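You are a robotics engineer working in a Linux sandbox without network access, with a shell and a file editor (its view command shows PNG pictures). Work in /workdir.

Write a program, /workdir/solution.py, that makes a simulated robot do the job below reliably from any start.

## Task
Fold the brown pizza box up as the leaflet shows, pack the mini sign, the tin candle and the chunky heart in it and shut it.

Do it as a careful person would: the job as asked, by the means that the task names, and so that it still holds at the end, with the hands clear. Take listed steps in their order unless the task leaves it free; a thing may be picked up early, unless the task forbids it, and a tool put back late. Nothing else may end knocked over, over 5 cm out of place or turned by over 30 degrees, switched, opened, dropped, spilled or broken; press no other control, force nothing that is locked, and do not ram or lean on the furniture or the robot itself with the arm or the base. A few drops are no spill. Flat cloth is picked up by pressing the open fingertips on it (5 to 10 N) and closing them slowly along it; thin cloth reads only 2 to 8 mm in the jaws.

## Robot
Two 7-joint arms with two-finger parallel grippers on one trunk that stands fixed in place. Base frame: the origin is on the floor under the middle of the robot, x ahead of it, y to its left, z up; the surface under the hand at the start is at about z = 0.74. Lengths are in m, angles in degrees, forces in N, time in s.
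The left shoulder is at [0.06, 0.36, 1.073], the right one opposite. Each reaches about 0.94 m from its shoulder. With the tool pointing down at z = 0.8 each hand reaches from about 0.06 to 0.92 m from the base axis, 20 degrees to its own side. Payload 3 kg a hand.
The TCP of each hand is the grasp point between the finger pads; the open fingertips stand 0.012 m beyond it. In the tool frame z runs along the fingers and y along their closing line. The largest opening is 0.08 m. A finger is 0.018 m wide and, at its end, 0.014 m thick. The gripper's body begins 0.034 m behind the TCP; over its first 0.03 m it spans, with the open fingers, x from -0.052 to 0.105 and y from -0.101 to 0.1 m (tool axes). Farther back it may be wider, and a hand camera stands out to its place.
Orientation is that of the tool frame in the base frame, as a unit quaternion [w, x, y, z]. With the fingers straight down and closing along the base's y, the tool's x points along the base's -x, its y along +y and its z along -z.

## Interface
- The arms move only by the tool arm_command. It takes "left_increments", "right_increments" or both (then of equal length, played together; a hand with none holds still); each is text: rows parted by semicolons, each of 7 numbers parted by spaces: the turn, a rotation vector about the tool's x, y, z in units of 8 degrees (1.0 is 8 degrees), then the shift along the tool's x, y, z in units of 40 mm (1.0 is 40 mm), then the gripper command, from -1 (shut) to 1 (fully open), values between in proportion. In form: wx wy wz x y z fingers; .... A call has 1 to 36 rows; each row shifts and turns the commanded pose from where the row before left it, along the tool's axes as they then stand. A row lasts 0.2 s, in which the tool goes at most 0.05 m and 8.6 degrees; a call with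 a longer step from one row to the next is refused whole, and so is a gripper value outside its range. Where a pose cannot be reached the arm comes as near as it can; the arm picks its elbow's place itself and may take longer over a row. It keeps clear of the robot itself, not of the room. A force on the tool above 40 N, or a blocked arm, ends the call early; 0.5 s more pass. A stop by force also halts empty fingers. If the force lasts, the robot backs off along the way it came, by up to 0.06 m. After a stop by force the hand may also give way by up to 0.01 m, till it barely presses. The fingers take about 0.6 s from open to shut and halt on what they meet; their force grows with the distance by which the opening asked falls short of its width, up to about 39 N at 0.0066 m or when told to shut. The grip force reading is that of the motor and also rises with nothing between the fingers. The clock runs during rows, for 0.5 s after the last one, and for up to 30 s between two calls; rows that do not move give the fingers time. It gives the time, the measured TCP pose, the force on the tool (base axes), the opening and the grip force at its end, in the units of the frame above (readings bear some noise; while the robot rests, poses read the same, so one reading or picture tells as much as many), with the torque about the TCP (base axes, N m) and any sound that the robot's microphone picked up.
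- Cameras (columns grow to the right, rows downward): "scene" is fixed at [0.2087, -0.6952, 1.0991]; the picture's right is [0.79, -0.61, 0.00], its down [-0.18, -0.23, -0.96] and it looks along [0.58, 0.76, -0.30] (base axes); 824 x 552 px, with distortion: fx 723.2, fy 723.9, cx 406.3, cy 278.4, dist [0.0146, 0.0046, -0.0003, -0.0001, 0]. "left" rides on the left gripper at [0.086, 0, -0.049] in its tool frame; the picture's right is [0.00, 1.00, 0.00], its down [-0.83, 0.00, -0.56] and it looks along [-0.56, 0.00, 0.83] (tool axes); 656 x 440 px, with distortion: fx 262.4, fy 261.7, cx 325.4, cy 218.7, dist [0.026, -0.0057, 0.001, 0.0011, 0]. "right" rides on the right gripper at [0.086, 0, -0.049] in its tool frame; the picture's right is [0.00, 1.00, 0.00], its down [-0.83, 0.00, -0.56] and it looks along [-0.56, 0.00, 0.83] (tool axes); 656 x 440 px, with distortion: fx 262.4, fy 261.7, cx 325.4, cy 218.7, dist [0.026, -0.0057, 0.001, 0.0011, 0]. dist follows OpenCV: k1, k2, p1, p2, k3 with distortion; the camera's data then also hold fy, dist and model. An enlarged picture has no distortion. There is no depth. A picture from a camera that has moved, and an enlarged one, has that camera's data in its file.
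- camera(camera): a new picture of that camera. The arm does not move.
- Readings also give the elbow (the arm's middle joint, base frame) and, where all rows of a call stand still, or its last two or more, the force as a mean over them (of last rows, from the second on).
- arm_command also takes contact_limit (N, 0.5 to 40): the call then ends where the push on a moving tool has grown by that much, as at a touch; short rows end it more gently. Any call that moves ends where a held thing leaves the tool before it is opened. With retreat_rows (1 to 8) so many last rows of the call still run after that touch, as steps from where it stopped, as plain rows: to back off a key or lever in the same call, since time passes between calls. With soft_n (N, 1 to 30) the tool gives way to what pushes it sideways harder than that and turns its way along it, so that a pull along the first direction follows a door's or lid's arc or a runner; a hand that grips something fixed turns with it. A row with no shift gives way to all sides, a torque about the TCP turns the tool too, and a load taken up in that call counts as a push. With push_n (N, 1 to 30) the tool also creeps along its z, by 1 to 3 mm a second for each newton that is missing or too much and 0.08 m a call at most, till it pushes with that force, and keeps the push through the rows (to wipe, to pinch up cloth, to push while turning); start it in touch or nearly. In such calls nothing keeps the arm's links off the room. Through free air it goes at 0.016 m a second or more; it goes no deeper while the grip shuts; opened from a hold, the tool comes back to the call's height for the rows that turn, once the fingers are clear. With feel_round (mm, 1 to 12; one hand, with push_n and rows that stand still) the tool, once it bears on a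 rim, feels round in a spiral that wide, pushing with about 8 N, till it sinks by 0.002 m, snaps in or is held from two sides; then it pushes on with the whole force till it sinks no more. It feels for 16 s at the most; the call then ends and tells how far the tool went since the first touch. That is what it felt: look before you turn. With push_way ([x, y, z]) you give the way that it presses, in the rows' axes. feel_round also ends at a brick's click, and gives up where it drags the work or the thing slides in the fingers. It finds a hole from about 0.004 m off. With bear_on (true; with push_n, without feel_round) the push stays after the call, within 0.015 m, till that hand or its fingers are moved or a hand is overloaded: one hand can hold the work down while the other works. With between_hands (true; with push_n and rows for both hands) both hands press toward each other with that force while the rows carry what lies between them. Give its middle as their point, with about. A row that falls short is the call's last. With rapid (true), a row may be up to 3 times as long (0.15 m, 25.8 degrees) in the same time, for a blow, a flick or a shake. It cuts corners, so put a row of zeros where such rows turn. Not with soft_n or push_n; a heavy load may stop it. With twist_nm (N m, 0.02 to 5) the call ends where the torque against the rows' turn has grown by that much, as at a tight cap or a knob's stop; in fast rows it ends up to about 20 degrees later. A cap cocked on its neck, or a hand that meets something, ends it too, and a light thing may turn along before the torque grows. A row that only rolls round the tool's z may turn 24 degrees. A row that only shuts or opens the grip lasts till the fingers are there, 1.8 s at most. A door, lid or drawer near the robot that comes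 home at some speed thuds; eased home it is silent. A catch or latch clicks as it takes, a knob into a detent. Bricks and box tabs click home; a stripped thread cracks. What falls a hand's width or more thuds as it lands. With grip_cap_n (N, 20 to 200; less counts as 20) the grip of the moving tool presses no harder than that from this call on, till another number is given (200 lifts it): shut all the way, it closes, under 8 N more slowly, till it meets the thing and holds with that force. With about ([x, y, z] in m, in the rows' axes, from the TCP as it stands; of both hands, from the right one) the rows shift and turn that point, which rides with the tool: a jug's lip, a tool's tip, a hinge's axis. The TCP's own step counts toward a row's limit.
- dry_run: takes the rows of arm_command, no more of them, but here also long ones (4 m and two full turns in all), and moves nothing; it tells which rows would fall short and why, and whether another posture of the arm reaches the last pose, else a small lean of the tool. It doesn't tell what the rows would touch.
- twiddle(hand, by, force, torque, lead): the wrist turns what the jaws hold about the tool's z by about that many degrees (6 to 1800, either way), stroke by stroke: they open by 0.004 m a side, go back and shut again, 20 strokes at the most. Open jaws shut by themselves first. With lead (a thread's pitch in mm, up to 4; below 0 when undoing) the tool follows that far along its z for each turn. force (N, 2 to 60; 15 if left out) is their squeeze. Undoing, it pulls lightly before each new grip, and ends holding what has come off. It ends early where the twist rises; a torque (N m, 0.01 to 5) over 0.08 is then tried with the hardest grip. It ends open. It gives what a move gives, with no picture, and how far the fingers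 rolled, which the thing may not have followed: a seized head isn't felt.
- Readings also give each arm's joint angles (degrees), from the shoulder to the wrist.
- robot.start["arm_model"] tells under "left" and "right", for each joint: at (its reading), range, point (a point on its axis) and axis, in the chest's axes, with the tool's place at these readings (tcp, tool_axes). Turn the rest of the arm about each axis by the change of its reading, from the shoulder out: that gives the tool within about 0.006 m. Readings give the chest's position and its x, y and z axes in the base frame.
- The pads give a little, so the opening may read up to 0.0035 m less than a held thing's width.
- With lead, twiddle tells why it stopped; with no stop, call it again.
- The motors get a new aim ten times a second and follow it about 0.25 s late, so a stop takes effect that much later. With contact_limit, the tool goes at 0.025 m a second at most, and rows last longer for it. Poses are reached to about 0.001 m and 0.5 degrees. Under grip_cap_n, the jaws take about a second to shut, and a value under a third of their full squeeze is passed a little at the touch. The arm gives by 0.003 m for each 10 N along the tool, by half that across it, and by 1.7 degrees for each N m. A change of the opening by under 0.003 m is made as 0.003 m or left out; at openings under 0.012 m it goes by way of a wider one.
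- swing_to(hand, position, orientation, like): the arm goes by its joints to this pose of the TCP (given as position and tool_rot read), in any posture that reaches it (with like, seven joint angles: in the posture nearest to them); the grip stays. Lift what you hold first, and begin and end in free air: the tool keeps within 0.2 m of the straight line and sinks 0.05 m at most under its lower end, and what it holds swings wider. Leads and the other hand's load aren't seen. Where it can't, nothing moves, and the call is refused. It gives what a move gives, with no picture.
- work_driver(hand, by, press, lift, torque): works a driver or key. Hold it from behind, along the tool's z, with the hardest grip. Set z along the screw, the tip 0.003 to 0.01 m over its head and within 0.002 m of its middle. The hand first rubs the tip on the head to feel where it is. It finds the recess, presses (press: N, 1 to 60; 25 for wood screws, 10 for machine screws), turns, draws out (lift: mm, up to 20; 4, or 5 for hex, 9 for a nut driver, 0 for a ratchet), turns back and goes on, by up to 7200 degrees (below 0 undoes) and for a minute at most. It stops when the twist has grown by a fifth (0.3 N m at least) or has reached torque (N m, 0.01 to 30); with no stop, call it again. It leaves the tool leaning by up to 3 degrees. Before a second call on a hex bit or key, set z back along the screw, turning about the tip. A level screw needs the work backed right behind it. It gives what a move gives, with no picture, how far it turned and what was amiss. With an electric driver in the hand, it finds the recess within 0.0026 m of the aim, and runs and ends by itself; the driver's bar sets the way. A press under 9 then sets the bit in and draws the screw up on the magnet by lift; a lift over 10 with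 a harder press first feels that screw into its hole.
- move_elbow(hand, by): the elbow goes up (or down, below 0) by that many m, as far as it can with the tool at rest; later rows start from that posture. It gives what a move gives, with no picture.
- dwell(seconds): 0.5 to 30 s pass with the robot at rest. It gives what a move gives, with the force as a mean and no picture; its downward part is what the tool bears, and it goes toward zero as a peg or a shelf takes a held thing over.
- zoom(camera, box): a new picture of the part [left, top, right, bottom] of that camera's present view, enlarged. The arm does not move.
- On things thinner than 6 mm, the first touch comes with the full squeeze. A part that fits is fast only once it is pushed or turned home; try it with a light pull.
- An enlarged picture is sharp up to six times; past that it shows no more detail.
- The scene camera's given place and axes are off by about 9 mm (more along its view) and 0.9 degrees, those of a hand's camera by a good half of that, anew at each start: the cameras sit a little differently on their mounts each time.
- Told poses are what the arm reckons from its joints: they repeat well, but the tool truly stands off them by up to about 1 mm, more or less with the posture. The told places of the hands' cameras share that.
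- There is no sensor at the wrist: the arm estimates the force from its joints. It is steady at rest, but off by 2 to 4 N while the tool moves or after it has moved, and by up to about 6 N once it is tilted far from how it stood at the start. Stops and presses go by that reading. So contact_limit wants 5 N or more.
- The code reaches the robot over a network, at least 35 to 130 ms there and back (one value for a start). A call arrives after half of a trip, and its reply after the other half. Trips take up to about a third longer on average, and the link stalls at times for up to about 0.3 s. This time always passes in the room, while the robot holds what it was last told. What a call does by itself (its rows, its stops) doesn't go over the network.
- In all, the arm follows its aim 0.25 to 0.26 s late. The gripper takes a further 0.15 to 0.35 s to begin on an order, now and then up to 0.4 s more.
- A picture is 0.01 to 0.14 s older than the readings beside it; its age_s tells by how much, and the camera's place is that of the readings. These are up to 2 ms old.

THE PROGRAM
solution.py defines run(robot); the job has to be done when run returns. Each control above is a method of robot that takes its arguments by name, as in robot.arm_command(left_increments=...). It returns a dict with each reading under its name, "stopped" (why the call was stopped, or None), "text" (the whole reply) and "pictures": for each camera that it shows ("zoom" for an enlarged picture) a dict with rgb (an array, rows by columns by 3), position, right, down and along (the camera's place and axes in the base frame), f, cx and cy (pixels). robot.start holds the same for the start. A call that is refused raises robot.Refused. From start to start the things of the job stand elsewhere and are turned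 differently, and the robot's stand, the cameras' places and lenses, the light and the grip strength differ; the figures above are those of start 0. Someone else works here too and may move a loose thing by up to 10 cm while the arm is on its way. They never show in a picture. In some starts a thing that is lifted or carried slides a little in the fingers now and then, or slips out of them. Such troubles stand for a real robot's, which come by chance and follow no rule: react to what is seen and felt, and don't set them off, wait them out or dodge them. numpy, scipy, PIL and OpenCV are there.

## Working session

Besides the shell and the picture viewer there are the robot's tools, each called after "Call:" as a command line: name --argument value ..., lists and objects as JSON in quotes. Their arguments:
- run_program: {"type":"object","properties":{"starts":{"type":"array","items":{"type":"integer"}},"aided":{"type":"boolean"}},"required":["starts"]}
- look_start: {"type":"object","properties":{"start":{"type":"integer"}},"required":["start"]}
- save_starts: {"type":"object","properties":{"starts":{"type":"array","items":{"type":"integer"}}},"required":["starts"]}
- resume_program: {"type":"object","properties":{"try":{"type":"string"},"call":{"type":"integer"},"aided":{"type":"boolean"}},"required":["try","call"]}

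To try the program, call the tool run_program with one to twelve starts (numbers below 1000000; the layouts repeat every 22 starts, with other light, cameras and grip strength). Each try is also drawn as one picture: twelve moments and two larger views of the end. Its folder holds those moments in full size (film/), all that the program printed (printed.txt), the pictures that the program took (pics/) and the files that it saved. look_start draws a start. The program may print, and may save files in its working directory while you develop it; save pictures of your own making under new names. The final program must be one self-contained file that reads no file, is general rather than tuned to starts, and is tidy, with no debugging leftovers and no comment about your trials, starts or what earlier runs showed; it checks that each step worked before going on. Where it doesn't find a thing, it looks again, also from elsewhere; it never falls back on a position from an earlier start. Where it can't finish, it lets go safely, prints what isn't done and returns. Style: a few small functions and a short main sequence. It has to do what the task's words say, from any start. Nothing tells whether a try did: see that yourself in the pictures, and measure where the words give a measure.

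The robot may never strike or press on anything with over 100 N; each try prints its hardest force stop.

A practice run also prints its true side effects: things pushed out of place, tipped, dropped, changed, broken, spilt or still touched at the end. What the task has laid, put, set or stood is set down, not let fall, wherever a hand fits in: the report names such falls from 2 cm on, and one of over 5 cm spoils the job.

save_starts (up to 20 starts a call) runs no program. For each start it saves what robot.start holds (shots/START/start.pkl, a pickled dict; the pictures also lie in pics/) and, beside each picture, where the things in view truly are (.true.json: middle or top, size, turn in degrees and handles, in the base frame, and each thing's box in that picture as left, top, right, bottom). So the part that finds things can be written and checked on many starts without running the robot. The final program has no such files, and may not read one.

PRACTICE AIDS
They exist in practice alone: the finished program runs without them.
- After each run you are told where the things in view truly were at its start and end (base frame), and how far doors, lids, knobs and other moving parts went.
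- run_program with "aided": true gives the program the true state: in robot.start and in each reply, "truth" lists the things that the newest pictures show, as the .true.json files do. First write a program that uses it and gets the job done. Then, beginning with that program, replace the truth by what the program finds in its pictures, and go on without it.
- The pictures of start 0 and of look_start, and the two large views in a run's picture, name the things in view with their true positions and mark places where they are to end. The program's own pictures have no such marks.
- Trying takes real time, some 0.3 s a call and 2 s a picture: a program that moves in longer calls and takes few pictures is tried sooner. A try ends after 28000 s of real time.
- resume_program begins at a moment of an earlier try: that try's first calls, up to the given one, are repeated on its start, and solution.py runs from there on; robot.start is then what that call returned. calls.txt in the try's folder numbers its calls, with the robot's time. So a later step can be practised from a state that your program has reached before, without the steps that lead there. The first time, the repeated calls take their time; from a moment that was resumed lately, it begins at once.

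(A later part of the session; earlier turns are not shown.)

```bash
cd /workdir && cat dev/d_steps.py
```

```text
# ------------------------------------------------------------------ folding

FRONT = {'front wall': 89.3, 'wall top': 90, 'inner wall': 89.3}
TRAY = {**FRONT, 'far side': 89, 'near side': 89, 'far front ear': 90, 'near front ear': 90}


def hold(hand, box, x, y, heading, lean=0, width=80, z=3):
    """Press the fingertips on the card and keep pressing, so that the box stays put."""
    hand.enter(box.tool(x, y, z + 3 + 9 * sin(lean), heading, lean * vec(cos(heading), sin(heading)), width))
    hand.touch()
    out = (hand.p - hand.shoulder) * (1, 1, 0)
    hand.go((hand.p - 2.4 * out / norm(out), None, None), STILL, STILL, STILL, push=vec(0, 0, -28), bear_on=True)


class Pad:
    """A hand that works a panel with the pad of its outer finger. The crease's frame has x pointing outward."""

    def __init__(self, hand, crease, v, heading, slant):
        self.hand, self.crease, self.v, self.slant = hand, crease, v, slant
        self.A = attitude(heading, slant * cos(heading), slant * sin(heading))
        hand.way_out = crease.R @ vec(25, 0, 0)

    def tip(self, width):
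        return vec(9 * np.sign(self.slant), np.sign(self.A[0, 1]) * width / 2, 12)

    def stance(self, angle, under):
        """The lean and the opening that keep the rest of the hand clear at this angle of the panel."""
        return np.interp(angle, (40, 135), (20 if under else 3, 22)), np.interp(angle, (45, 100), (80, 45))

    def pose(self, u, z, angle=0, under=False):
        lean, width = self.stance(angle, under)
        R = self.crease.R @ turn(0, lean, 0) @ self.A
        return self.crease.at(u, self.v, z) - R @ self.tip(width), R, width

    def where(self):
        return self.crease.local(self.hand.point(*self.tip(self.hand.width)))


class Flank(Pad):
    """The same with the flank of the shut fingers."""

    def __init__(self, hand, crease, v):
        super().__init__(hand, crease, v, 0, 0)

    def tip(self, width):
        return vec(-9, 0, 12)

    def stance(self, angle, under):
        return np.interp(angle, (8, 55), (0, 20)), 0


def bite(pad, length, force):
    """Set the fingertip on the table beside the panel's edge and push against the edge. Gives the table's level."""
    pad.hand.go(pad.pose(length + 4, 5))
    pad.hand.touch()
    level = pad.where()[2]
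    pad.hand.shift(pad.crease.R @ vec(-9, 0, 0), step=0.6, contact_limit=7)
    pad.hand.go(*[STILL] * 6, push=pad.crease.R @ vec(-force, 0, -4))
    return level


def lift_edge(pad, length):
    """Raise a flat panel's edge by friction, so that it stays a little up and a fingertip gets under it."""
    hand, R = pad.hand, pad.crease.R
    hand.enter(pad.pose(length + 4, 5))
    for force in (15, 17, 19, 21):
        level = bite(pad, length, force)
        (u, _, z), start = pad.where(), hand.p
        first, last = np.degrees(np.arcsin(np.clip([(z - level) / length, 21 / length], 0, 1)))
        arc = [length * vec(cos(a) - cos(first), 0, sin(a) - sin(first)) for a in np.linspace(first, last, 9)[1:]]
        hand.go(*[(start + R @ d, None, None) for d in arc], push=R @ vec(-force, 0, 0))
        slipped = u + arc[-1][0] - pad.where()[0]
        hand.leave(R @ vec(22 + max(slipped, 0), 0, 0))
        if slipped < 4:
            return
        hand.go(pad.pose(length + 4, 12))
    raise Stopped("the fingertip kept slipping off the panel's edge")


def bend(pad, length, now, top, overhangs=False):
    """Carry a panel from the angle `now` round to `top`, and ease it back to where it comes to rest."""
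    hand, under, offset = pad.hand, overhangs or now > 14, 0

    def at(angle):
        lean = pad.stance(angle, under)[0]
        lap = np.interp(angle, (35, 70), (12 if under else 4, 8))
        r, lower = (length, lap) if angle < 90 - lean else (length - lap, 0)
        u = r * cos(angle) + 1.5 * sin(angle) - lower * sin(lean) - np.interp(angle, (35, 90), (3, 0) if under else (0, -5))
        z = r * sin(angle) + 1.5 - 1.5 * cos(angle) - lower * cos(lean)
        p, R, w = pad.pose(u, z if overhangs or not under else max(z, 3), angle, under)
        return p + offset, R, w

    if under:
        hand.enter(pad.pose(length + 8, -12 if overhangs else 5, 0, under))
        hand.go(at(0 if overhangs else 10), step=8)
    else:
        lift_edge(pad, length)
        bite(pad, length, 15)
        offset = hand.p - at(4)[0]
    hand.go(*[at(a) for a in np.r_[np.arange(8, 50, 5), np.linspace(53, top - 15, 12), np.linspace(top - 14, top, 12)]], STILL, STILL, STILL)
    hand.go(*[at(a) for a in np.linspace(top, 0.55 * top - 6, 7)])


# The sides are bent nearly flat, so that they spring back to upright.
def fold_far_side(left, right, box):
    hold(right, box, -30, -30, 235, 20)
    bend(Pad(left, box.sub(86.6, 0, 0), 48, 94, 12), 48, box.angles.get('far side', 0), 173)


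def fold_near_side(left, right, box):
    hold(left, box, 20, 55, 90)
    bend(Pad(right, box.sub(-86.6, 0, 180), 68, 90, 15), 48, 0, 173, overhangs=True)


def sweep_ear(hand, box, ear, heading, lean, top):
    """Swing an ear inward with the shut fingers, which just touch its outer face all the way."""
    s, e = np.sign(PANELS[ear][3][0][0]), PANELS[ear][2][1]
    corners = grid((9, -9), (14, -14), (0, -25)).reshape(-1, 3) @ attitude(heading, *lean).T
    way = []
    for angle in (-60, -45, -30, -20, *np.linspace(-10, top, 17)):
        angles = {PANELS[ear][0]: 88, ear: angle}
        spot, outward = carried(ear, angles, 111 * s, e * np.interp(angle, (-60, -10), (116, 132.2))), -folded(ear, angles)[0][:, 2]
        tip, level = vec(*spot[:2], 25), outward * (1, 1, 0)
        way.append(box.tool(*(tip - level * ((tip + corners - spot) @ outward).min() / (level @ outward)), heading, lean, 0))
    hand.enter(way[0], height=90, aside=0)
    hand.go(*way[1:], STILL, *way[-2:10:-2])
    hand.shift(vec(0, 0, 65))


def fold_front_ears(left, right, box):
    hold(right, box, 0, -175, 270)
    for ear in ('far front ear', 'near front ear'):
        sweep_ear(left, box, ear, 90, (0, 15), 150)


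def strip_point(wall, kink, r=191.5):
    """A point of the inner wall's outer face, with the front wall raised by `wall` and its top bent by `kink`."""
    inner = min(14, kink / 2)
    return carried('inner wall', {'front wall': wall, 'wall top': kink - inner, 'inner wall': inner}, 0, r)


def crease_front(left, right, box):
    """Bend the front strip at its top. Each round leaves its end higher, so that the next has a safer hold."""
    hold(right, box, 0, -70, 270)
    pad = Pad(left, box.sub(0, 91.5, 90), -6, 90, -6)
    left.enter(pad.pose(104, 5))
    for rest, *stages in (((0, 0), (4, 8), (6, 17), (2, 8)), ((0, 2), (4, 10), (7, 22), (8, 32), (3, 18)),
                          ((1, 6), (4, 14), (8, 26), (13, 38), (19, 50), (25, 58), (14, 38))):
        bite(pad, 100, 13)
        origin = left.p + left.R @ pad.tip(80) - box.R @ strip_point(*rest)
        leans = [box.R @ turn(-0.6 * wall, 0, 0) @ box.R.T @ left.R for wall, _ in stages]
        left.go(*[(origin + box.R @ strip_point(*stage) - R @ pad.tip(80), R, None) for stage, R in zip(stages, leans)], step=4)
        left.leave(left.way_out)


def roll_front(left, right, box):
    """Roll the front strip over the ears with one finger, while the other raises the front wall from behind."""
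    def curl(wall, kink, width=0, lean=18):
        point = strip_point(wall, kink) - 13 * vec(0, sin(18), cos(18)) if wall + kink < 72 else strip_point(wall, kink, 178.5)
        return box.tool(0, *point[1:], 180, (0, lean), width, (0, -width / 2 - 14, 10))

    def astride(y, z, width, lean):
        return box.tool(0, y, z, 180, (0, lean), width, (0, width / 2, 12))

    hold(right, box, 0, -70, 270)
    left.enter(box.tool(0, 198, 13, 180, (0, 18), 0, (0, -14, 10)), height=110, aside=0)
    left.go(curl(6, 26), curl(18, 45), curl(30, 58, 14, 25), curl(45, 65, 44, 38), step=4, swing=4)
    raised, pressed = astride(95.5, 42, 40, 40), astride(94.5, 41, 40, 14)
    left.go(astride(134, 35, 44, 40), astride(126, 32, 44, 40), astride(112, 38, 42, 40), raised, step=4)
    # The first press sets the sides upright, and easing off lets the ears slip back against the front wall.
    left.go(pressed, STILL, raised, STILL, pressed, swing=4)
    if left.go(astride(94, 35, 37, 14), astride(93, 27, 32, 15), astride(93, 16, 28, 18), step=2, contact_limit=18):
        raise Stopped('the ears are in the way of the inner wall')
    right.leave(vec(0, 0, 75))
    right.shift(vec(0, -150, 45))
    lock_front(left, box)


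def lock_front(left, box):
    """Squeeze the inner wall against the front wall, and press its tabs into their slots with the palm."""
    def pinch(width, lean=0, z=11):
        return box.tool(0, 80, z + 10 * sin(lean), 180, (0, lean), width)

    left.go(pinch(28, -3, 15), pinch(28), swing=3)
    left.jaws(0)
    for tries_left in range(5, -1, -1):
        if left.width < 10.5:
            break
        if not tries_left:
            raise Stopped('the inner wall is stuck')
        # Rocking the hand lifts the tabs over the base.
        left.go(pinch(0, 8), STILL, STILL, pinch(0), STILL, STILL, swing=3)
    left.jaws(8)
    left.touch(8)
    left.press(15)
    # The jaws only just hold the wall, and each change of their opening lets it slip down between them.
    clicks = left.clicks
    for width in (7, 8) * 4:
        if left.clicks < clicks + 2:
            left.go((None, None, width), *[STILL] * 5, push=vec(0, 0, -30))
    left.go((None, None, 12), *[STILL] * 5, push=vec(0, 0, -30))


def fold_back_ears(left, right, box):
    hold(left, box, 0, 85.5, 90, z=52)
    for ear, lean in (('far back ear', -10), ('near back ear', 6)):
        sweep_ear(right, box, ear, 270, (lean, -20), 176)


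# The wings are bent no further than needed: it is their spring against the side walls that holds the lid shut.
def fold_far_wing(left, right, box):
    hold(left, box, -20, -203, 141, 22, 60)
    bend(Pad(right, box.sub(82, 0, 0), -271, 270, 18), 40.3, box.angles.get('far wing', 0), 104)


def fold_near_wing(left, right, box):
    hold(left, box, 18, -167, 88, 22, 65)
    bend(Pad(right, box.sub(-82, 0, 180), 270, 90, 10), 40.3, 0, 104, overhangs=True)


def fold_flap(left, right, box):
    hold(left, box, 0, -178, 98, 19)
    bend(Flank(right, box.sub(0, -312.5, -90), 25), 39.2, box.angles.get('flap', 0), 170)


def pinch_front(left, box):
    left.enter(box.tool(0, 88, 28, 180, width=36), 90, 0)
    left.jaws(0)
    if not 6 < left.width < 14:
        raise Stopped('the front wall is not between the fingers')


def lid_point(wall, lid, r=312.5):
    return carried('lid', {'back wall': wall, 'lid': lid}, 0, -r)


def behind_lid(box, wall, lid, x, lap):
    """The flank of the shut fingers against the lid's outer face, `lap` short of its end."""
    p = lid_point(wall, lid, 313) - lap * vec(0, -sin(20), cos(20)) if wall + lid < 70 else lid_point(wall, lid, 313 - lap)
    return box.tool(x, *p[1:], 270, (0, -20), 0, (-9, 0, 12))


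def lift_lid(left, right, box):
    """Lift the lid by its flap, which bends the back wall enough for a finger to get under the lid."""
    def at(angle, width=None):
        lean = angle * 0.47
        p = lid_point(angle, 0, 312.5 + min(4, angle / 2)) + 1.5 * vec(0, sin(angle), cos(angle)) + 11 * vec(0, sin(lean), cos(lean))
        return box.tool(0, *p[1:], 180, (0, lean), width)

    now = box.angles.get('back wall', 0)
    pinch_front(left, box)
    left.press(10, bear_on=True)
    right.enter(at(now, 30), 90, 0)
    right.jaws(0)
    if right.width < 1:
        raise Stopped('the flap is not between the fingers')
    right.go(*[at(a) for a in np.r_[np.arange(now + 4, 68, 4), 68, np.arange(62, 16, -4)]])
    right.jaws(30)


def raise_back(left, right, box):
    """Push the lid over, so that the back wall stays raised."""
    def at(total):
        wall = min(total - 5, 85)
        return behind_lid(box, wall, total - wall, 0, np.interp(total, (20, 150), (26, 50)))

    left.enter(box.tool(0, 86.5, 60, 90, (0, 30), 0, (-9, 0, 12)), 90)
    left.touch(14)
    left.press(20, bear_on=True)
    now = box.angles['back wall'] + box.angles['lid']
    p, R, w = at(now)
    right.way_out = box.R @ vec(0, -40, 0)
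    right.enter((p + right.way_out, R, w), 130)
    right.go(*[at(a) for a in np.r_[np.arange(now, 138, 3), 138, np.arange(132, 44, -6)]])


def slide_tray(left, right, box, goal):
    pinch_front(left, box)
    p, R = goal.at(*box.local(left.p)), goal.R @ box.R.T @ left.R
    left.shift(vec(0, 0, 1))
    left.go((p + vec(0, 0, 1), R, None), (p, R, None), STILL, step=8, swing=2)
    left.jaws(36)


# ------------------------------------------------------------------ shutting

def at_wing(box, hand, wall, lid, wing, out):
    """The hand's shut fingers at the outer face of the wing on its side, `out` away from it."""
    s = -hand.side
    name, heading, lean = ('far wing', 375, (36, -4)) if s > 0 else ('near wing', 165, (-36, -4))
    corner = min(grid((9, -9), (14, -14), [12]).reshape(-1, 3), key=lambda c: s * (attitude(heading, *lean) @ c)[0])
    spot = carried(name, {'back wall': wall, 'lid': lid, name: wing}, 109 * s, -274.7)
    return box.tool(*(spot + vec(s * out, 0, 0)), heading, lean, 0, corner)


def tuck_wings(left, right, box):
    """Carry the lid forward by its wings, squeeze them in, and lower them inside the side walls."""
    wall, lid = box.angles['back wall'], box.angles['lid']
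    left.swing(left.p, left.R, ELBOW_LEVEL)
    for hand in (left, right):
        p, R, w = at_wing(box, hand, wall, lid, 40, 40)
        hand.way_out = box.R @ vec(-40 * hand.side, 0, 0)
        hand.go(hand.above(280), (p + vec(0, 0, 100), R, w), (p, R, w))
    # The hold is light until the lid leans forward: a tight one would drag the box along.
    stages = [vec(wall, lid, 40, 40)]
    for rows, *stage in ((4, wall, lid, 40, 2), (5, wall, lid, 66, -1.5), (22, 85, 43, 66, -1.5), (6, 88, 42, 95, -3),
                         (11, 88, 71, 95, -3), (2, 88, 71, 95, 8), (1, 88, 71, 95, 30)):
        stages += list(np.linspace(stages[-1], stage, rows + 1)[1:])
    play({hand: [at_wing(box, hand, *stage) for stage in stages] for hand in (left, right)})


def press_lid(left, right, box):
    """Bring the lid down, with the flap pushed in behind the front wall."""
    def on_lid(total):
        return behind_lid(box, 88, total - 88, 20, 50)

    def at_flap(y, z):
        return box.tool(-30, y, z, 90, (0, 32), 0, (-9, 0, 12))

    right.go(on_lid(135), on_lid(150))
    right.go(on_lid(164), STILL, step=5)
    left.go(at_flap(115, 140), at_flap(113, 67))
    left.go(at_flap(76, 67), STILL, step=6)
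    right.go(on_lid(171), STILL, step=4)
    left.go(at_flap(100, 70), at_flap(104, 110), step=10)
    right.go(on_lid(176), on_lid(182), STILL, step=4)
    right.shift(vec(0, 0, 10), step=3)
```

```bash
cd /workdir && cat dev/e_main.py dev/z_dbg.py dev/sm.py
```

```text
# ------------------------------------------------------------------ the job

def drag(left, right, box, goal):
    """Slide the open blank with a fingertip of each hand pressed on it."""
    spots = {left: (-20, 65, (4, 5)), right: (0, -260, (-15, -12))}
    for hand, (x, y, lean) in spots.items():
        hand.enter(box.tool(x, y, 9, 180, lean, 0))
        hand.touch()
    count = int(max(norm(box.at(x, y) - goal.at(x, y)) for x, y, _ in spots.values()) / 5) + 2
    frames = [box.toward(goal, share) for share in np.linspace(0, 1, count + 1)]
    play({hand: [(hand.p + frame.at(x, y) - box.at(x, y), hand.R, 0) for frame in frames] for hand, (x, y, _) in spots.items()}, push_n=6)


def square_up(left, right, box, goal):
    """Turn and shift the open blank into line by pushing its edges with the fingertips, just above the table."""
    goal = goal.sub(0, goal.local(box.at(0, -80))[1] + 80, 0)
    edges = {left: (82.5, 175), right: (122.3, -241)}
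    wanted = [box.local(goal.at(0, y))[0] for _, y in edges.values()]
    # A push at one end moves the other end the opposite way, which the side to push from has to allow for.
    sides = dict(zip(edges, np.where(vec([2.2, 0.84], [0.84, 3.8]) @ wanted > 0, -1, 1)))

    def beside(hand, frame, gap, z=0.9):
        (x, y), s = edges[hand], sides[hand]
        return frame.tool(s * (x + gap), y, z, 180, (-3 * s, 0), 0, (9 * s, 0, 12))

    for hand in edges:
        hand.enter(beside(hand, box, 6, 8))
    frames = [box.toward(goal, share) for share in np.linspace(0, 1, int(max(np.abs(wanted)) / 5) + 3)]
    play({hand: [beside(hand, box, 6, 4), beside(hand, box, 6), beside(hand, box, 3), *[beside(hand, frame, 0) for frame in frames + [goal]],
                 beside(hand, goal, 4), beside(hand, goal, 4, 20)] for hand in edges})


def attempt(job, posture, move, *args):
    """Make a move with both hands, and take them off the work however it went."""
    with suppress(Stopped):
        job.stand_back(posture)
        move(job.left, job.right, job.box, *args)
    job.let_go()


def align(job, slack):
    """Bring the box to within `slack` of its station."""
    for _ in range(10):
        if job.stances is OVER_BLANK:
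            make_room(job)
        if all((abs(job.box.at(0, y) - job.station.at(0, y))[:2] < (slack, 3 * slack)).all() for y in (0, -270)):
            return
        _, goal, *beyond = route(job)
        attempt(job, ELBOWS_UP, slide_tray if job.locked else drag if beyond else square_up, goal)
        job.box = job.box.moved(goal)
        job.look({})
    raise Unfinished('the box could not be moved into place')


def fold(job, move, expected, done, slack=25):
    """Make a move until the creases' angles are seen to be as `done` wants them. It should leave them as `expected`."""
    for tries_left in range(4, -1, -1):
        if done(defaultdict(float, job.box.angles)):
            return
        if tries_left:
            align(job, slack)
            attempt(job, ELBOWS_OUT, move)
            job.look(expected)
    raise Unfinished('"%s" did not work' % move.__name__.replace('_', ' '))


def fold_tray(job):
    table = job.table
    job.station = Frame(table.near + 93, np.clip(110, table.right + 385, table.left - 220), 0)
    fold(job, fold_far_side, {'far side': 88, 'far front ear': -34, 'far back ear': -34}, lambda a: a['far side'] > 78, slack=6)
    fold(job, fold_near_side, {'near side': 88, 'near front ear': -34, 'near back ear': -34}, lambda a: a['near side'] > 70)
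    fold(job, fold_front_ears, {'far front ear': 72, 'near front ear': 72}, lambda a: min(a['far front ear'], a['near front ear']) > 45)
    fold(job, crease_front, {'wall top': 21, 'front wall': 4, 'inner wall': 0}, lambda a: carried('inner wall', a, 0, 191.5)[2] > 18)
    fold(job, roll_front, FRONT, lambda a: a['front wall'] > 75 and job.left.clicks + job.right.clicks >= 2)
    job.box, job.locked = job.box.bent(TRAY), TRAY
    fold(job, fold_back_ears, {'far back ear': 90, 'near back ear': 90}, lambda a: min(a['far back ear'], a['near back ear']) > 45)


def fold_lid(job):
    fold(job, fold_far_wing, {'far wing': 50}, lambda a: a['far wing'] > 35)
    fold(job, fold_near_wing, {'near wing': 50}, lambda a: a['near wing'] > 30, slack=15)
    fold(job, fold_flap, {'flap': 88}, lambda a: a['flap'] > 65)
    fold(job, lift_lid, {'back wall': 15, 'lid': 0}, lambda a: a['back wall'] + a['lid'] > 8)
    job.stances = OVER_TRAY
    fold(job, raise_back, {'back wall': 41, 'lid': 22}, lambda a: a['back wall'] > 28)


def pack_items(job):
    job.station, job.stances = Frame(job.table.near + 76, np.interp(job.table.near, (455, 555), (-30, 45)), -60), OVER_STATION
    align(job, 12)
    for item in job.items:
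        pack(job, item)


def shut_lid(job):
    wings = {'far wing': 88, 'near wing': 88}
    fold(job, tuck_wings, {'lid': 70, 'back wall': 87, **wings}, lambda a: a['back wall'] + a['lid'] > 135)
    fold(job, press_lid, {'lid': 91, 'back wall': 90, **wings}, lambda a: a['back wall'] + a['lid'] > 174 and min(map(a.get, wings)) > 65, slack=np.inf)


def run(robot):
    job = Job(robot)
    steps = [('find the things', Job.survey), ('fold the tray', fold_tray), ('fold the lid and the back wall', fold_lid),
             ('pack the items', pack_items), ('shut the lid', shut_lid)]
    try:
        while steps:
            steps[0][1](job)
            steps.pop(0)
    except (Unfinished, Stopped, robot.Refused) as trouble:
        print('Not done: %s (%s).' % (', '.join(name for name, _ in steps), trouble))
    job.let_go()


# ---- development only
import pickle, time
np.set_printoptions(precision=1, suppress=True, linewidth=200)
NAMES = {'left side': 'far side', 'right side': 'near side', 'left front ear': 'far front ear', 'right front ear': 'near front ear', 'left back ear': 'far back ear',
         'right back ear': 'near back ear', 'left lid wing': 'far wing', 'right lid wing': 'near wing', 'lid flap': 'flap'}
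D = {'n': 0, 'T': {}, 'job': None, 't': 0}
def short(n): return 'FW' if n == 'front wall' else ''.join(w[0] for w in n.split()) if ' ' in n else n
def true_pose(T):
    A, B = [], []
    for n, a in (('', (0, 0)), (' right side', (-86.6, 0)), (' left side', (86.6, 0)), (' front wall', (0, 91.5)), (' back wall', (0, -91.5))):
        t = T.get('brown pizza box' + n)
        if t: A.append(a); B.append(t.get('pivot', t['centre'])[:2])
    if len(A) < 2: return None
    A, B = np.array(A), np.array(B) * 1000; a, b = A - A.mean(0), B - B.mean(0)
    yaw = np.degrees(np.arctan2((a[:, 0] * b[:, 1] - a[:, 1] * b[:, 0]).sum(), (a * b).sum()))
    return vec(*(B.mean(0) - turn(0, 0, yaw)[:2, :2] @ A.mean(0)), yaw)
def log(*a):
    print('%d/%ds' % (D['n'], D['t']), *a, file=open('log.txt', 'a'))
    if D.get('echo'): print('%d/%ds' % (D['n'], D['t']), *a)
class Spy:
    def __init__(self, robot): self.r, self.start, self.Refused = robot, robot.start, robot.Refused
    def __getattr__(self, k):
        def call(**kw):
            D['n'] += 1
            r = getattr(self.r, k)(**kw)
            D['t'] = r.get('time', D['t'])
            if k not in ('camera', 'dry_run'):
                import traceback
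                where = ' '.join('%s:%d' % (f.name, f.lineno) for f in traceback.extract_stack()[:-1] if f.name not in ('g', 'go', 'play', 'run', 'attempt', '<module>'))[-90:]
                with open('trace.pkl', 'ab') as f: pickle.dump((D['n'], where, kw, {a: b for a, b in r.items() if a not in ('pictures', 'truth')}), f)
            D['T'].update({t['name']: t for t in r.get('truth') or []} if k == 'camera' else {})
            for l in r['text'].split('\n'):
                if 'heard' in l: log('  ', l)
            if 'held thing' in (r.get('stopped') or ''): log('  ', r['stopped'][:60])
            return r
        return call
def _stopped(self, *a): Exception.__init__(self, *a); log('  STOP', str(a[0])[:150], [h.pose()[0] - h.p for h in D['job'].hands] if 'short' in str(a[0]) else '')
Stopped.__init__ = _stopped
def report(job, tag, expected=()):
    T, b = D['T'], job.box
    A = {NAMES.get(n[16:], n[16:]): t['now'] for n, t in T.items() if 'now' in t}
    tp = true_pose(T)
    log(tag, vec(*b.o[:2], b.yaw), '' if tp is None else 'err %s' % (vec(*b.o[:2], b.yaw) - tp), ' '.join('%s=%.0f(%s)' % (short(c), b.angles[c], '%.0f' % A[c] if c in A else '') for c in expected))
def save(job, tag):
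    state = {k: (vars(v) if isinstance(v, (Frame, Table)) else v) for k, v in vars(job).items() if k in ('box', 'table', 'leaflet', 'station', 'stances')}
    state.update(mounts=[h.mount for h in job.hands], items=[i.frame and vars(i.frame) for i in job.items], packed=len(job.packed), clicks=job.left.clicks + job.right.clicks)
    pickle.dump(state, open('state_%d.pkl' % D['n'], 'wb'))
def restore(robot, s):
    job = Job(Spy(robot))
    def make(cls, d):
        if d is None: return None
        o = cls.__new__(cls); o.__dict__.update(d); return o
    job.box, job.table, job.station, job.leaflet = make(Box, s['box']), make(Table, s['table']), make(Frame, s['station']), s['leaflet']
    job.stances = [x for x in (OVER_BLANK, OVER_TRAY, OVER_STATION) if x == s['stances']][0] if s['stances'] in (OVER_BLANK, OVER_TRAY, OVER_STATION) else OVER_STATION
    for h, m in zip(job.hands, s['mounts']): h.mount[:] = m
    for i, f in zip(job.items, s['items']): i.frame = make(Frame, f)
    job.packed = job.items[:s['packed']]
    if job.box.angles.get('front wall') == 89.3 or s.get('clicks', 0) > 1: job.locked = TRAY; job.box = job.box.bent(TRAY); job.left.clicks = 2
    return job
def wrap(owner, name, after):
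    f = owner[name] if isinstance(owner, dict) else getattr(owner, name)
    def g(*a, **k):
        r = f(*a, **k); after(r, *a, **k); return r
    g.__name__ = name
    owner.__setitem__(name, g) if isinstance(owner, dict) else setattr(owner, name, g)
def item_err(item):
    t = D['T'].get(item.name)
    return '%s %s' % (vec(*item.frame.o[:2], item.frame.yaw), '' if not t else 'err %s' % vec(*(item.frame.o[:2] - vec(*t['centre'][:2]) * 1000), (item.frame.yaw - t['yaw'] + item.period / 2) % item.period - item.period / 2))
def _survey(r, job):
    report(job, 'survey'); log(' table', vec(job.table.near, job.table.right, job.table.left), 'leaflet', job.leaflet[0, :2], job.leaflet[-23, :2], [h.mount for h in job.hands])
    log(' ', *[item_err(i) for i in job.items]); save(job, '')
wrap(Job, '__init__', lambda r, job, robot: D.update(job=job))
wrap(Job, 'survey', _survey)
_views = Job.views
def _fresh(self, *a):
    D['T'] = {}; return _views(self, *a)
Job.views = _fresh
wrap(Job, 'look', lambda r, job, expected=(): (report(job, ' look', expected), save(job, '')))
wrap(Job, 'search', lambda r, job, item, views=(): log('  searched', item.name, item_err(item)))
wrap(Item, 'sight', lambda r, item, view, a=0: a or log('  sight', item.name, r, item_err(item)))
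wrap(globals(), 'fit_box', lambda r, *a, **k: r or log('  fit failed'))
wrap(globals(), 'choose_grip', lambda g, job, item: log('  grip', item.name, g.hand.name, 'h %.0f' % g.hand.angles(g.pose(item.frame)[1])[0], g.pitch, g.roll, g.offset, 'room %.0f' % g.clearance(item.frame, obstacles_to(job, item))))
wrap(globals(), 'pick', lambda g, job, item: log('  held %.1f' % g.hand.width))
wrap(globals(), 'lower', lambda r, job, g, f, level: log('  lowered %.1f' % r, vec(*f.o[:2], f.yaw), 'w %.1f' % g.hand.width))
_attempt = attempt
def attempt(job, posture, move, *a):
    log(move.__name__); _attempt(job, posture, move, *a)
_run = run
def _bite(level, pad, length, force): log('   bite', force, 'level %.1f' % level, pad.where(), pad.hand.read('wrist_force') @ pad.crease.R)
wrap(globals(), 'bite', _bite)
_go = Hand.go
def _g(self, *way, **k):
    r = _go(self, *way, **k)
    if len(way) == 36 or len(way) == 8 and 'push' in k: log('   arc', len(way), D['job'].box.local(self.point()), self.read('wrist_force') @ D['job'].box.R)
    return r
Hand.go = _g
def run(robot): _run(Spy(robot))
SEEN = {}
def peek(tag, hand=None, cams=('scene',)):
    job = D['job']
    T = {t['name']: t for c in cams for t in job.robot.camera(camera=c).get('truth') or []}
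    A = {short(NAMES.get(n[16:], n[16:])): t['now'] for n, t in T.items() if 'now' in t}
    tp = true_pose(T)
    log('  ', tag, '|', ' '.join('%s=%.0f' % (k, a) for k, a in A.items() if abs(a - SEEN.get(k, 0)) > 0.9), '|', tp,
        '' if hand is None else '| tip %s F %s w %.1f' % (job.box.local(hand.point()), hand.read('wrist_force') @ job.box.R, hand.width))
    SEEN.update({k: v for k, v in A.items() if abs(v - SEEN.get(k, 0)) > 0.9})
def trace(name='left', cams=('scene',)):
    go = Hand.go
    def g(self, *a, **k):
        r = go(self, *a, **k)
        if self.name in name: peek(self.name[0] + ' ' + ' '.join(k), self, cams)
        return r
    Hand.go = g
_view_init = View.__init__
def _vi(self, picture, mount):
    _view_init(self, picture, mount); self.raw = {**picture, 'rgb': cv2.imencode('.png', picture['rgb'])[1]}
View.__init__ = _vi
_measure = Job.measure
def _m(self, views, box, creases):
    if not hasattr(views[0], 'saved'):
        views[0].saved = True
        pickle.dump(dict(views=[(v.raw, v.mount.copy()) for v in views], box=vars(self.box.moved(box)), creases=dict(creases), table=vars(self.table), truth=D['T']), open('look_%d.pkl' % D['n'], 'wb'))
    return _measure(self, views, box, creases)
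Job.measure = _m
import sys,glob,re,os
# compact summary of runs: sequence of moves, stops, grips, odd looks
for run in sys.argv[1:]:
  for d in sorted(glob.glob('/workdir/runs/%s_start*'%run)):
    out=[]; last=''
    for l in open(d+'/log.txt'):
        n,rest=l.strip().split(' ',1); n=n.split('/')[0]; r=rest.strip()
        if re.fullmatch(r'\w+',r): out.append(''.join(w[0] for w in r.split('_'))+'@'+n if r!=last else 'AGAIN:'+r+'@'+n); last=r
        elif 'STOP' in r: out.append('['+n+' '+re.sub(r'stopped in |the |force on tool|; commanded.*|\(readings.*|\[array.*','',re.sub('the ','',r))[5:70]+']')
        elif r.startswith('grip'): out.append('{%s %s'%(n,' '.join(r.split()[2:]).replace('room ','r')) +'}')
        elif r.startswith('heard') and 'click' not in r: out.append('<%s %s>'%(n,r[7:40]))
        elif r.startswith('lowered'): out.append('low'+r.split()[1])
        elif r.startswith('bite'): out.append('b')
        elif 'fit failed' in r: out.append('FITFAIL@'+n)
        elif r.startswith('sight') and 'False' in r: out.append('NOSIGHT@'+n)
        elif r.startswith('searched') and int(n)>8: out.append('search@'+n)
        elif r.startswith('look'):
            m=re.search(r'err \[(.*?)\]',r)
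            if m and max(abs(float(x)) for x in m[1].split())>2.6: out.append('ERR@%s[%s]'%(n,m[1]))
            for k,a,b in re.findall(r'(\w+)=(-?\d+)\((-?\d+)\)',r):
                if abs(int(a)-int(b))>16: out.append('ANG@%s:%s=%s(%s)'%(n,k,a,b))
            lastlook=r
    print(os.path.basename(d),' '.join(out).replace('b b','bb').replace('b b','bb'),'| END',lastlook.split(']')[-1], open(d+'/printed.txt').read().strip()[-200:] if os.path.exists(d+'/printed.txt') else '')
```

```bash
cd /workdir && cat dev/b_vis.py && sh dev/build dbg
```

```text
# ------------------------------------------------------------------ seeing

XS, YS = np.arange(330, 1150, 4.0), np.arange(-680, 640, 4.0)


class View:
    """A hand camera's picture, its colours measured against the table's grey.

    `mount` holds the camera's errors: a turn, a shift, and by how many pixels colours bleed."""

    def __init__(self, picture, mount):
        self.mount = mount
        self.eye, self.axes = vec(*picture['position']) * 1000, np.array([picture[k] for k in ('right', 'down', 'along')])
        self.f, self.c = vec(picture['f'], picture['fy']), vec(picture['cx'], picture['cy'])
        K = vec([self.f[0], 0, self.c[0]], [0, self.f[1], self.c[1]], [0, 0, 1])
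        rgb = cv2.GaussianBlur(cv2.undistort(picture['rgb'], K, vec(*picture['dist'])).astype(np.float32) + 1, (0, 0), 0.8)
        sample = self.plan(rgb, np.arange(540, 920, 4), np.arange(-440, 400, 4), 0).reshape(-1, 3)
        sample = sample[sample.min(1) > 50] if (sample.min(1) > 50).any() else rgb.reshape(-1, 3)
        warmth = sample[:, 0] / sample[:, 2]
        self.rgb = rgb / np.median(sample[warmth < np.percentile(warmth, 10) + 0.1], 0)
        red, green, blue = np.moveaxis(self.rgb, 2, 0)
        light, self.warmth = self.rgb.mean(2), red - blue
        self.brown = np.clip(self.warmth / light / 0.15 - 0.7, 0, 1) * (red < 1.8 * green)
        # These two are above 1 on what is red or white, and below it on the table and the card.
        self.red = (red - 2 * green + blue) / light / 0.3
        self.white = light / 1.13 * np.clip(2 - self.warmth / light / 0.11, 0, 1)

    def pixel(self, P):
        q = (P - self.eye) @ self.axes.T @ turn(*self.mount[:3]) + self.mount[3:6]
        return q[..., :2] / np.maximum(q[..., 2:], 1) * self.f + self.c

    def ground(self, uv):
        """Where the rays through these pixels meet the table's plane."""
        back = turn(*self.mount[:3]).T @ self.axes
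        eye = self.eye - self.mount[3:6] @ back
        ray = np.concatenate([(uv - self.c) / self.f, np.ones_like(uv[..., :1])], -1) @ back
        return eye + ray * (TOP - eye[2]) / np.minimum(ray[..., 2:], -0.01)

    @staticmethod
    def read(image, uv):
        """The image at these pixels; NaN at its rim and where the open fingers are."""
        values = cv2.remap(image.astype(np.float32), uv.astype(np.float32), None, cv2.INTER_LINEAR)
        u, v = abs(uv[..., 0] / image.shape[1] - 0.5), uv[..., 1] / image.shape[0]
        values[(u > 0.475) | (v < 0.03) | (v > np.interp(u, (0.12, 0.13, 0.25, 0.475), (0.97, 0.64, 0.64, 0.9)))] = np.nan
        return values

    def plan(self, image, xs, ys, z):
        """The image as a map of the level z above the table."""
        return self.read(image, self.pixel(grid(xs, ys, [TOP + z])[:, :, 0]))

    def card(self, table):
        """For each pixel, from -1 to 1, whether it shows card. Beyond the table's edge, the floor is a redder, paler brown."""
        uv = grid(*map(np.arange, self.brown.shape))[..., ::-1].astype(float)
        over_table = table.holds(self.ground(uv))
        tone = cv2.blur((self.rgb[..., 1] - self.rgb[..., 2]) / np.maximum(self.warmth, 0.01) + 0.17 * self.warmth / self.rgb.mean(2), (5, 5))
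        usual = np.median(np.r_[tone[over_table & (self.brown > 0.9)], 0.64])
        likely = np.where(over_table, 1, np.clip((tone - usual) / 0.025 + 1.3, -1, 1))
        return np.nan_to_num(self.read(self.brown * (1 + likely) - 1, uv))

    def hide(self, points):
        """Take no notice of the colours of the thing that these points span."""
        hidden = cv2.dilate(fill(self.brown.shape, [hull(np.clip(self.pixel(points), -2000, 2000))]), np.ones((13, 13))) > 0
        self.white[hidden] = self.brown[hidden] = np.nan

    def silhouette(self, box, panels=PANELS):
        return fill(self.brown.shape, [self.pixel(box.panel(name, face)) for name, face in box.faces() if name in panels])


def grid(*axes):
    return np.stack(np.meshgrid(*axes, indexing='ij'), -1)


def hull(points):
    return cv2.convexHull(points.astype(np.float32))[:, 0]


def fill(shape, polygons):
    mask = np.zeros(shape, np.float32)
    for polygon in polygons:
        cv2.fillPoly(mask, [np.round(np.clip(polygon, -2000, 2000) * 16).astype(np.int32)], 1, shift=4)
    return mask


def cells(points):
    """Row and column of these places in a map over XS and YS."""
    return (points[..., :2] - (XS[0], YS[0])) / (XS[1] - XS[0])


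def covered(polygons, margin):
    """The map of what lies within `margin` of these polygons."""
    free = 1 - fill((len(XS), len(YS)), [cells(polygon)[:, ::-1] for polygon in polygons])
    return cv2.distanceTransform(free.astype(np.uint8), cv2.DIST_L2, 5) * (XS[1] - XS[0]) <= margin


def common(views, colour, xs, ys, z):
    """How much of a colour all the views that see a place find there."""
    return np.nan_to_num(np.fmin.reduce([view.plan(getattr(view, colour), xs, ys, z) for view in views]))


def above(plan, level):
    return np.clip((plan - level) / 0.12 + 0.5, 0, 1)


def match(plan, xs, ys, shape, yaws, rim, shadow=(), rim_weight=1):
    """The frame in which a shape best matches a map, and how much it stands out from its rim (0 to 1).

    What the shape covers when shifted by `shadow` may look like it or not."""
    cell, best = xs[1] - xs[0], []
    half, width = int((norm(np.concatenate(shape), axis=1).max() + 3 * rim) / cell), int(rim / cell) * 2 + 1
    plan = np.pad(plan, half)
    for yaw in yaws:
        polygons = [polygon @ turn(0, 0, yaw)[:2, :2].T for polygon in shape]
        shadows = [hull(np.r_[polygon, polygon + shadow]) for polygon in polygons if len(shadow)]
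        inside, most = (fill((2 * half + 1,) * 2, [p[:, ::-1] / cell + half for p in some]) for some in (polygons, polygons + shadows))
        around = cv2.dilate(most, cv2.getStructuringElement(cv2.MORPH_ELLIPSE, (width, width))) - most
        _, score, _, (j, i) = cv2.minMaxLoc(cv2.matchTemplate(plan, inside / inside.sum() - rim_weight * around / around.sum(), cv2.TM_CCORR))
        best.append((score, xs[i], ys[j], yaw))
    score, *pose = max(best)
    return Frame(*pose), score


class Table:
    """The top's edges: the first long line in front of the flat blank, and two lines the top's width apart."""

    WIDTH = 818

    def __init__(self, views, box):
        maps = np.array([view.plan(view.rgb, XS, YS, 0) for view in views])
        maps[:, covered(box.outlines(), 12)] = np.nan
        # The last two views look back over the edge, and are judged as one.
        across = self.lines(np.hstack(maps[-2:, :, abs(YS + 40) < 380])[None], 40) * (XS < box.at(0, -80)[0])
        if across.max() < 0.1:
            raise Stopped("the table's edge was not seen")
        self.near = np.average(XS, weights=across ** 2 * (abs(XS - XS[across >= max(0.1, across.max() / 2)].max() + 2) < 7))
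        along = self.lines(maps[:, abs(XS - self.near - 200) < 185].swapaxes(1, 2), 10)
        rights = np.arange(YS[0], YS[-1] - self.WIDTH)
        both = np.interp(rights, YS, along) * np.interp(rights + self.WIDTH, YS, along)
        if both.max() < 0.02:
            raise Stopped("the table's sides were not seen")
        self.right, self.left = rights[both.argmax()] + vec(0, self.WIDTH)

    @staticmethod
    def lines(maps, least):
        """For each row of the maps, the change of colour across most of it, in the view that shows it best."""
        steps = norm(maps[:, 2:] - maps[:, :-2], axis=-1)
        return np.pad(np.max([[np.percentile(row[row > 0], 35) if (row > 0).sum() > least else 0 for row in rows] for rows in steps], 0), 1)

    def holds(self, P, margin=0):
        return (P[..., 0] > self.near + margin) & (P[..., 1] > self.right + margin) & (P[..., 1] < self.left - margin)


def find_leaflet(views, box, table):
    """Points all over the leaflet, which leans back from its lower edge."""
    where = table.holds(grid(XS, YS), 10) & (abs(XS - table.near - 400) < 130)[:, None] & ~covered(box.outlines(), 4)
    printed = [np.maximum(above(view.plan(view.white, XS, YS, 5), 1), view.plan(view.brown, XS, YS, 5)) for view in views]
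    foot, score = match(np.nan_to_num(np.fmin.reduce(printed)) * where, XS, YS, [vec(*rect(0, 24, -210, 210))], range(-30, 31, 2), 28, (400, 0))
    if score < 0.4:
        raise Stopped('the leaflet was not seen')
    return np.array([foot.at(0.5 * z, y, z) for y in range(-210, 211, 12) for z in range(0, 270, 12)])


def find_box(views, angles):
    """Roughly where the box is, from the brown that is seen."""
    footprint = [outline[:, :2] for outline in Box(0, 0, 0, angles).outlines() if outline[:, 2].max() < TOP + 70]
    frame, _ = match(common(views, 'brown', XS, YS, 3), XS, YS, footprint, range(-180, 180, 3), 20)
    return Box(*frame.o[:2], frame.yaw, angles)


def guess_angles(views, box, table, expected):
    """Bend these creases and slide the box lengthwise, so that its silhouette best covers what looks like card."""
    evidence = [view.card(table) for view in views]

    def support(bent):
        surprise = sum(abs(bent.angles[crease] - angle) for crease, angle in expected.items())
        # Packed items that show speak against a lid over them.
        return sum((view.silhouette(bent) * e + view.silhouette(bent, ['lid']) * np.minimum(e, 0)).sum() for view, e in zip(views, evidence)) - 2 * surprise

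    sprung, unchanged = ({crease: 0.55 * angle for crease, angle in expected.items()}, {crease: box.angles.get(crease, 0) for crease in expected})
    box = max([box.bent(angles).moved(box.sub(0, y, 0)) for angles in (expected, sprung, unchanged) for y in range(-36, 37, 12)], key=support)
    for crease in expected:
        box = max(box, *[box.bent({crease: angle}) for angle in range(0, 111, 10)], key=support)
    return box


def edge_marks(view, box, reach):
    """Points on the box's silhouette, panel by panel, with where their edge is seen and the way across it."""
    mask, steps, marks = view.silhouette(box), np.arange(-reach - 2, reach + 2.1, 0.5), []
    for name, face in box.faces():
        points, sides = along_outline(face, 5)
        uv = view.pixel(box.panel(name, points))
        along = view.pixel(box.panel(name, points + 0.01 * sides)) - uv
        across = along[:, ::-1] * (1, -1) / (norm(along, axis=1, keepdims=True) + 1e-9)
        cover = view.read(mask, uv[:, None] + across[:, None] * vec(-4, -2, 2, 4)[:, None])
        across *= np.where(cover[:, :1] > 0.5, 1, -1)
        warmth, brown = (view.read(image, uv[:, None] + across[:, None] * steps[:, None]) for image in (view.warmth, view.brown))
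        fall = np.nan_to_num((warmth[:, :-8] - warmth[:, 8:]) * (brown[:, :-8] - brown[:, 8:] > 0.4))
        weights = np.fmax(-np.diff(warmth), 0) ** 2 * (abs(np.arange(len(steps) - 1) - fall.argmax(1)[:, None] - 3.5) < 5)
        seen = uv + across * (weights @ (steps[1:] - 0.25) / (weights.sum(1) + 1e-9))[:, None]
        keep = (abs(cover @ (1, 1, -1, -1)) == 2) & np.isfinite(warmth).all(1) & (fall.max(1) > 0.1)
        if keep.any():
            marks.append((view, name, points[keep], seen[keep], across[keep]))
    return marks


def fit_box(views, box, creases=(), mounts=()):
    """Fit the box's place, these creases and these camera mounts to the edges seen. None if the edges disagree."""
    x = start = vec(*box.o[:2], box.yaw, *[box.angles[crease] for crease in creases], *np.ravel(mounts))
    spread = vec(20, 20, 5, *[4] * len(creases), *[0.5, 0.5, 0.5, 5, 5, 7, 1] * len(mounts))

    def state(x):
        for mount, value in zip(mounts, x[3 + len(creases):].reshape(-1, 7)):
            mount[:] = value
        return Box(*x[:3], {**box.angles, **dict(zip(creases, x[3:]))})

    def misses(x):
        now = state(x)
        return np.concatenate([[], *[((view.pixel(now.panel(name, points)) - seen) * across).sum(1) + view.mount[6]
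                                     for view, name, points, seen, across in marks]])

    for reach in (14, 10, 6, 6):
        marks = [mark for view in views for mark in edge_marks(view, state(x), reach)]
        x = least_squares(lambda x: np.r_[np.arctan(misses(x) * 4 / reach) * reach / 4, (x - start) / spread], x, x_scale=spread, max_nfev=8).x
    agree = abs(misses(x)) < 2
    return state(x) if agree.sum() > max(70, 0.7 * len(agree)) else None


class Item:
    """A thing to pack. It is gripped across its own y axis, and looks the same when turned by `period`."""

    def __init__(self, name, colour, outline, height, width, period, spot):
        self.name, self.colour, self.outline, self.height = name, colour, np.array(outline), height
        self.width, self.period, self.spot, self.frame = width, period, spot, None

    def points(self, frame):
        rim = along_outline(self.outline, 8)[0]
        return np.array([frame.at(*p, z) for p in rim for z in (self.height - 12, self.height)])

    def gone(self, views):
        """Whether bare table shows where the item was."""
        top = np.array([[self.frame.at(*p, self.height) for p in along_outline(0.7 * self.outline, 4)[0]]])
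        own, brown = (vec(*[view.read(getattr(view, colour), view.pixel(top)).mean() for view in views]) for colour in (self.colour, 'brown'))
        return ((own < 1) & (brown < 0.2)).any() and not (own > 1).any()

    def best_match(self, views, xs, ys, yaws, flank=()):
        """Where the item's top matches best, be it in light or in shade; None if it is not clearly seen."""
        lettering = np.ones((int(2.5 / (xs[1] - xs[0])) * 2 + 1,) * 2)
        plan = cv2.morphologyEx(common(views, self.colour, xs, ys, self.height), cv2.MORPH_CLOSE, lettering)
        matches = [match(above(plan, level), xs, ys, [self.outline], yaws, 10, flank, 2) for level in (0.7, 0.85, 1, 1.12)]
        frame, score = max(matches, key=lambda found: found[1])
        return frame if score > 0.64 else None

    def find(self, views, table):
        """Look for the item all over the table; True if it is seen."""
        xs, ys = np.arange(table.near - 20, table.near + 530, 2.5), np.arange(table.right - 20, table.left + 20, 2.5)
        frame = self.best_match(views, xs, ys, range(0, self.period, 6))
        if frame:
            self.frame = frame
            self.sight(min(views, key=lambda view: norm(view.eye - frame.o)), 70)
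        return bool(frame)

    def sight(self, view, around=150):
        """Place the item exactly from one close view, in which its flanks show too; True if it is seen."""
        frame = self.frame
        for reach, cell in ((around, 2), (60, 0.7)):
            xs, ys = (np.arange(-reach, reach, cell) + frame.o[i] for i in (0, 1))
            yaws = range(0, self.period, 6) if cell > 1 else frame.yaw + np.arange(-6, 6.1, 1.5) * (self.period > 1)
            frame = self.best_match([view], xs, ys, yaws, (view.eye - frame.o)[:2] * self.height / (view.eye[2] - TOP))
            if not frame:
                return False
        self.frame = frame
        return True


def things_to_pack():
    """The items, each with its place in the box and the heading of the hand that sets it there."""
    a = np.arange(0, 360, 10)
    heart = np.c_[28 * sin(a) ** 3, 1.76 * (2.5 + 13 * cos(a) - 5 * cos(2 * a) - 2 * cos(3 * a) - cos(4 * a))]
    return [Item('mini sign', 'white', rect(-45, 45, -25, 25), 22, 49.3, 180, (28, 19, 270)),
            Item('tin candle', 'white', 25.5 * np.c_[cos(a), sin(a)], 32, 52.7, 1, (-42, 25, 360)),
            Item('chunky heart', 'red', heart, 20, 48.8, 360, (-26, -47, 90))]
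```

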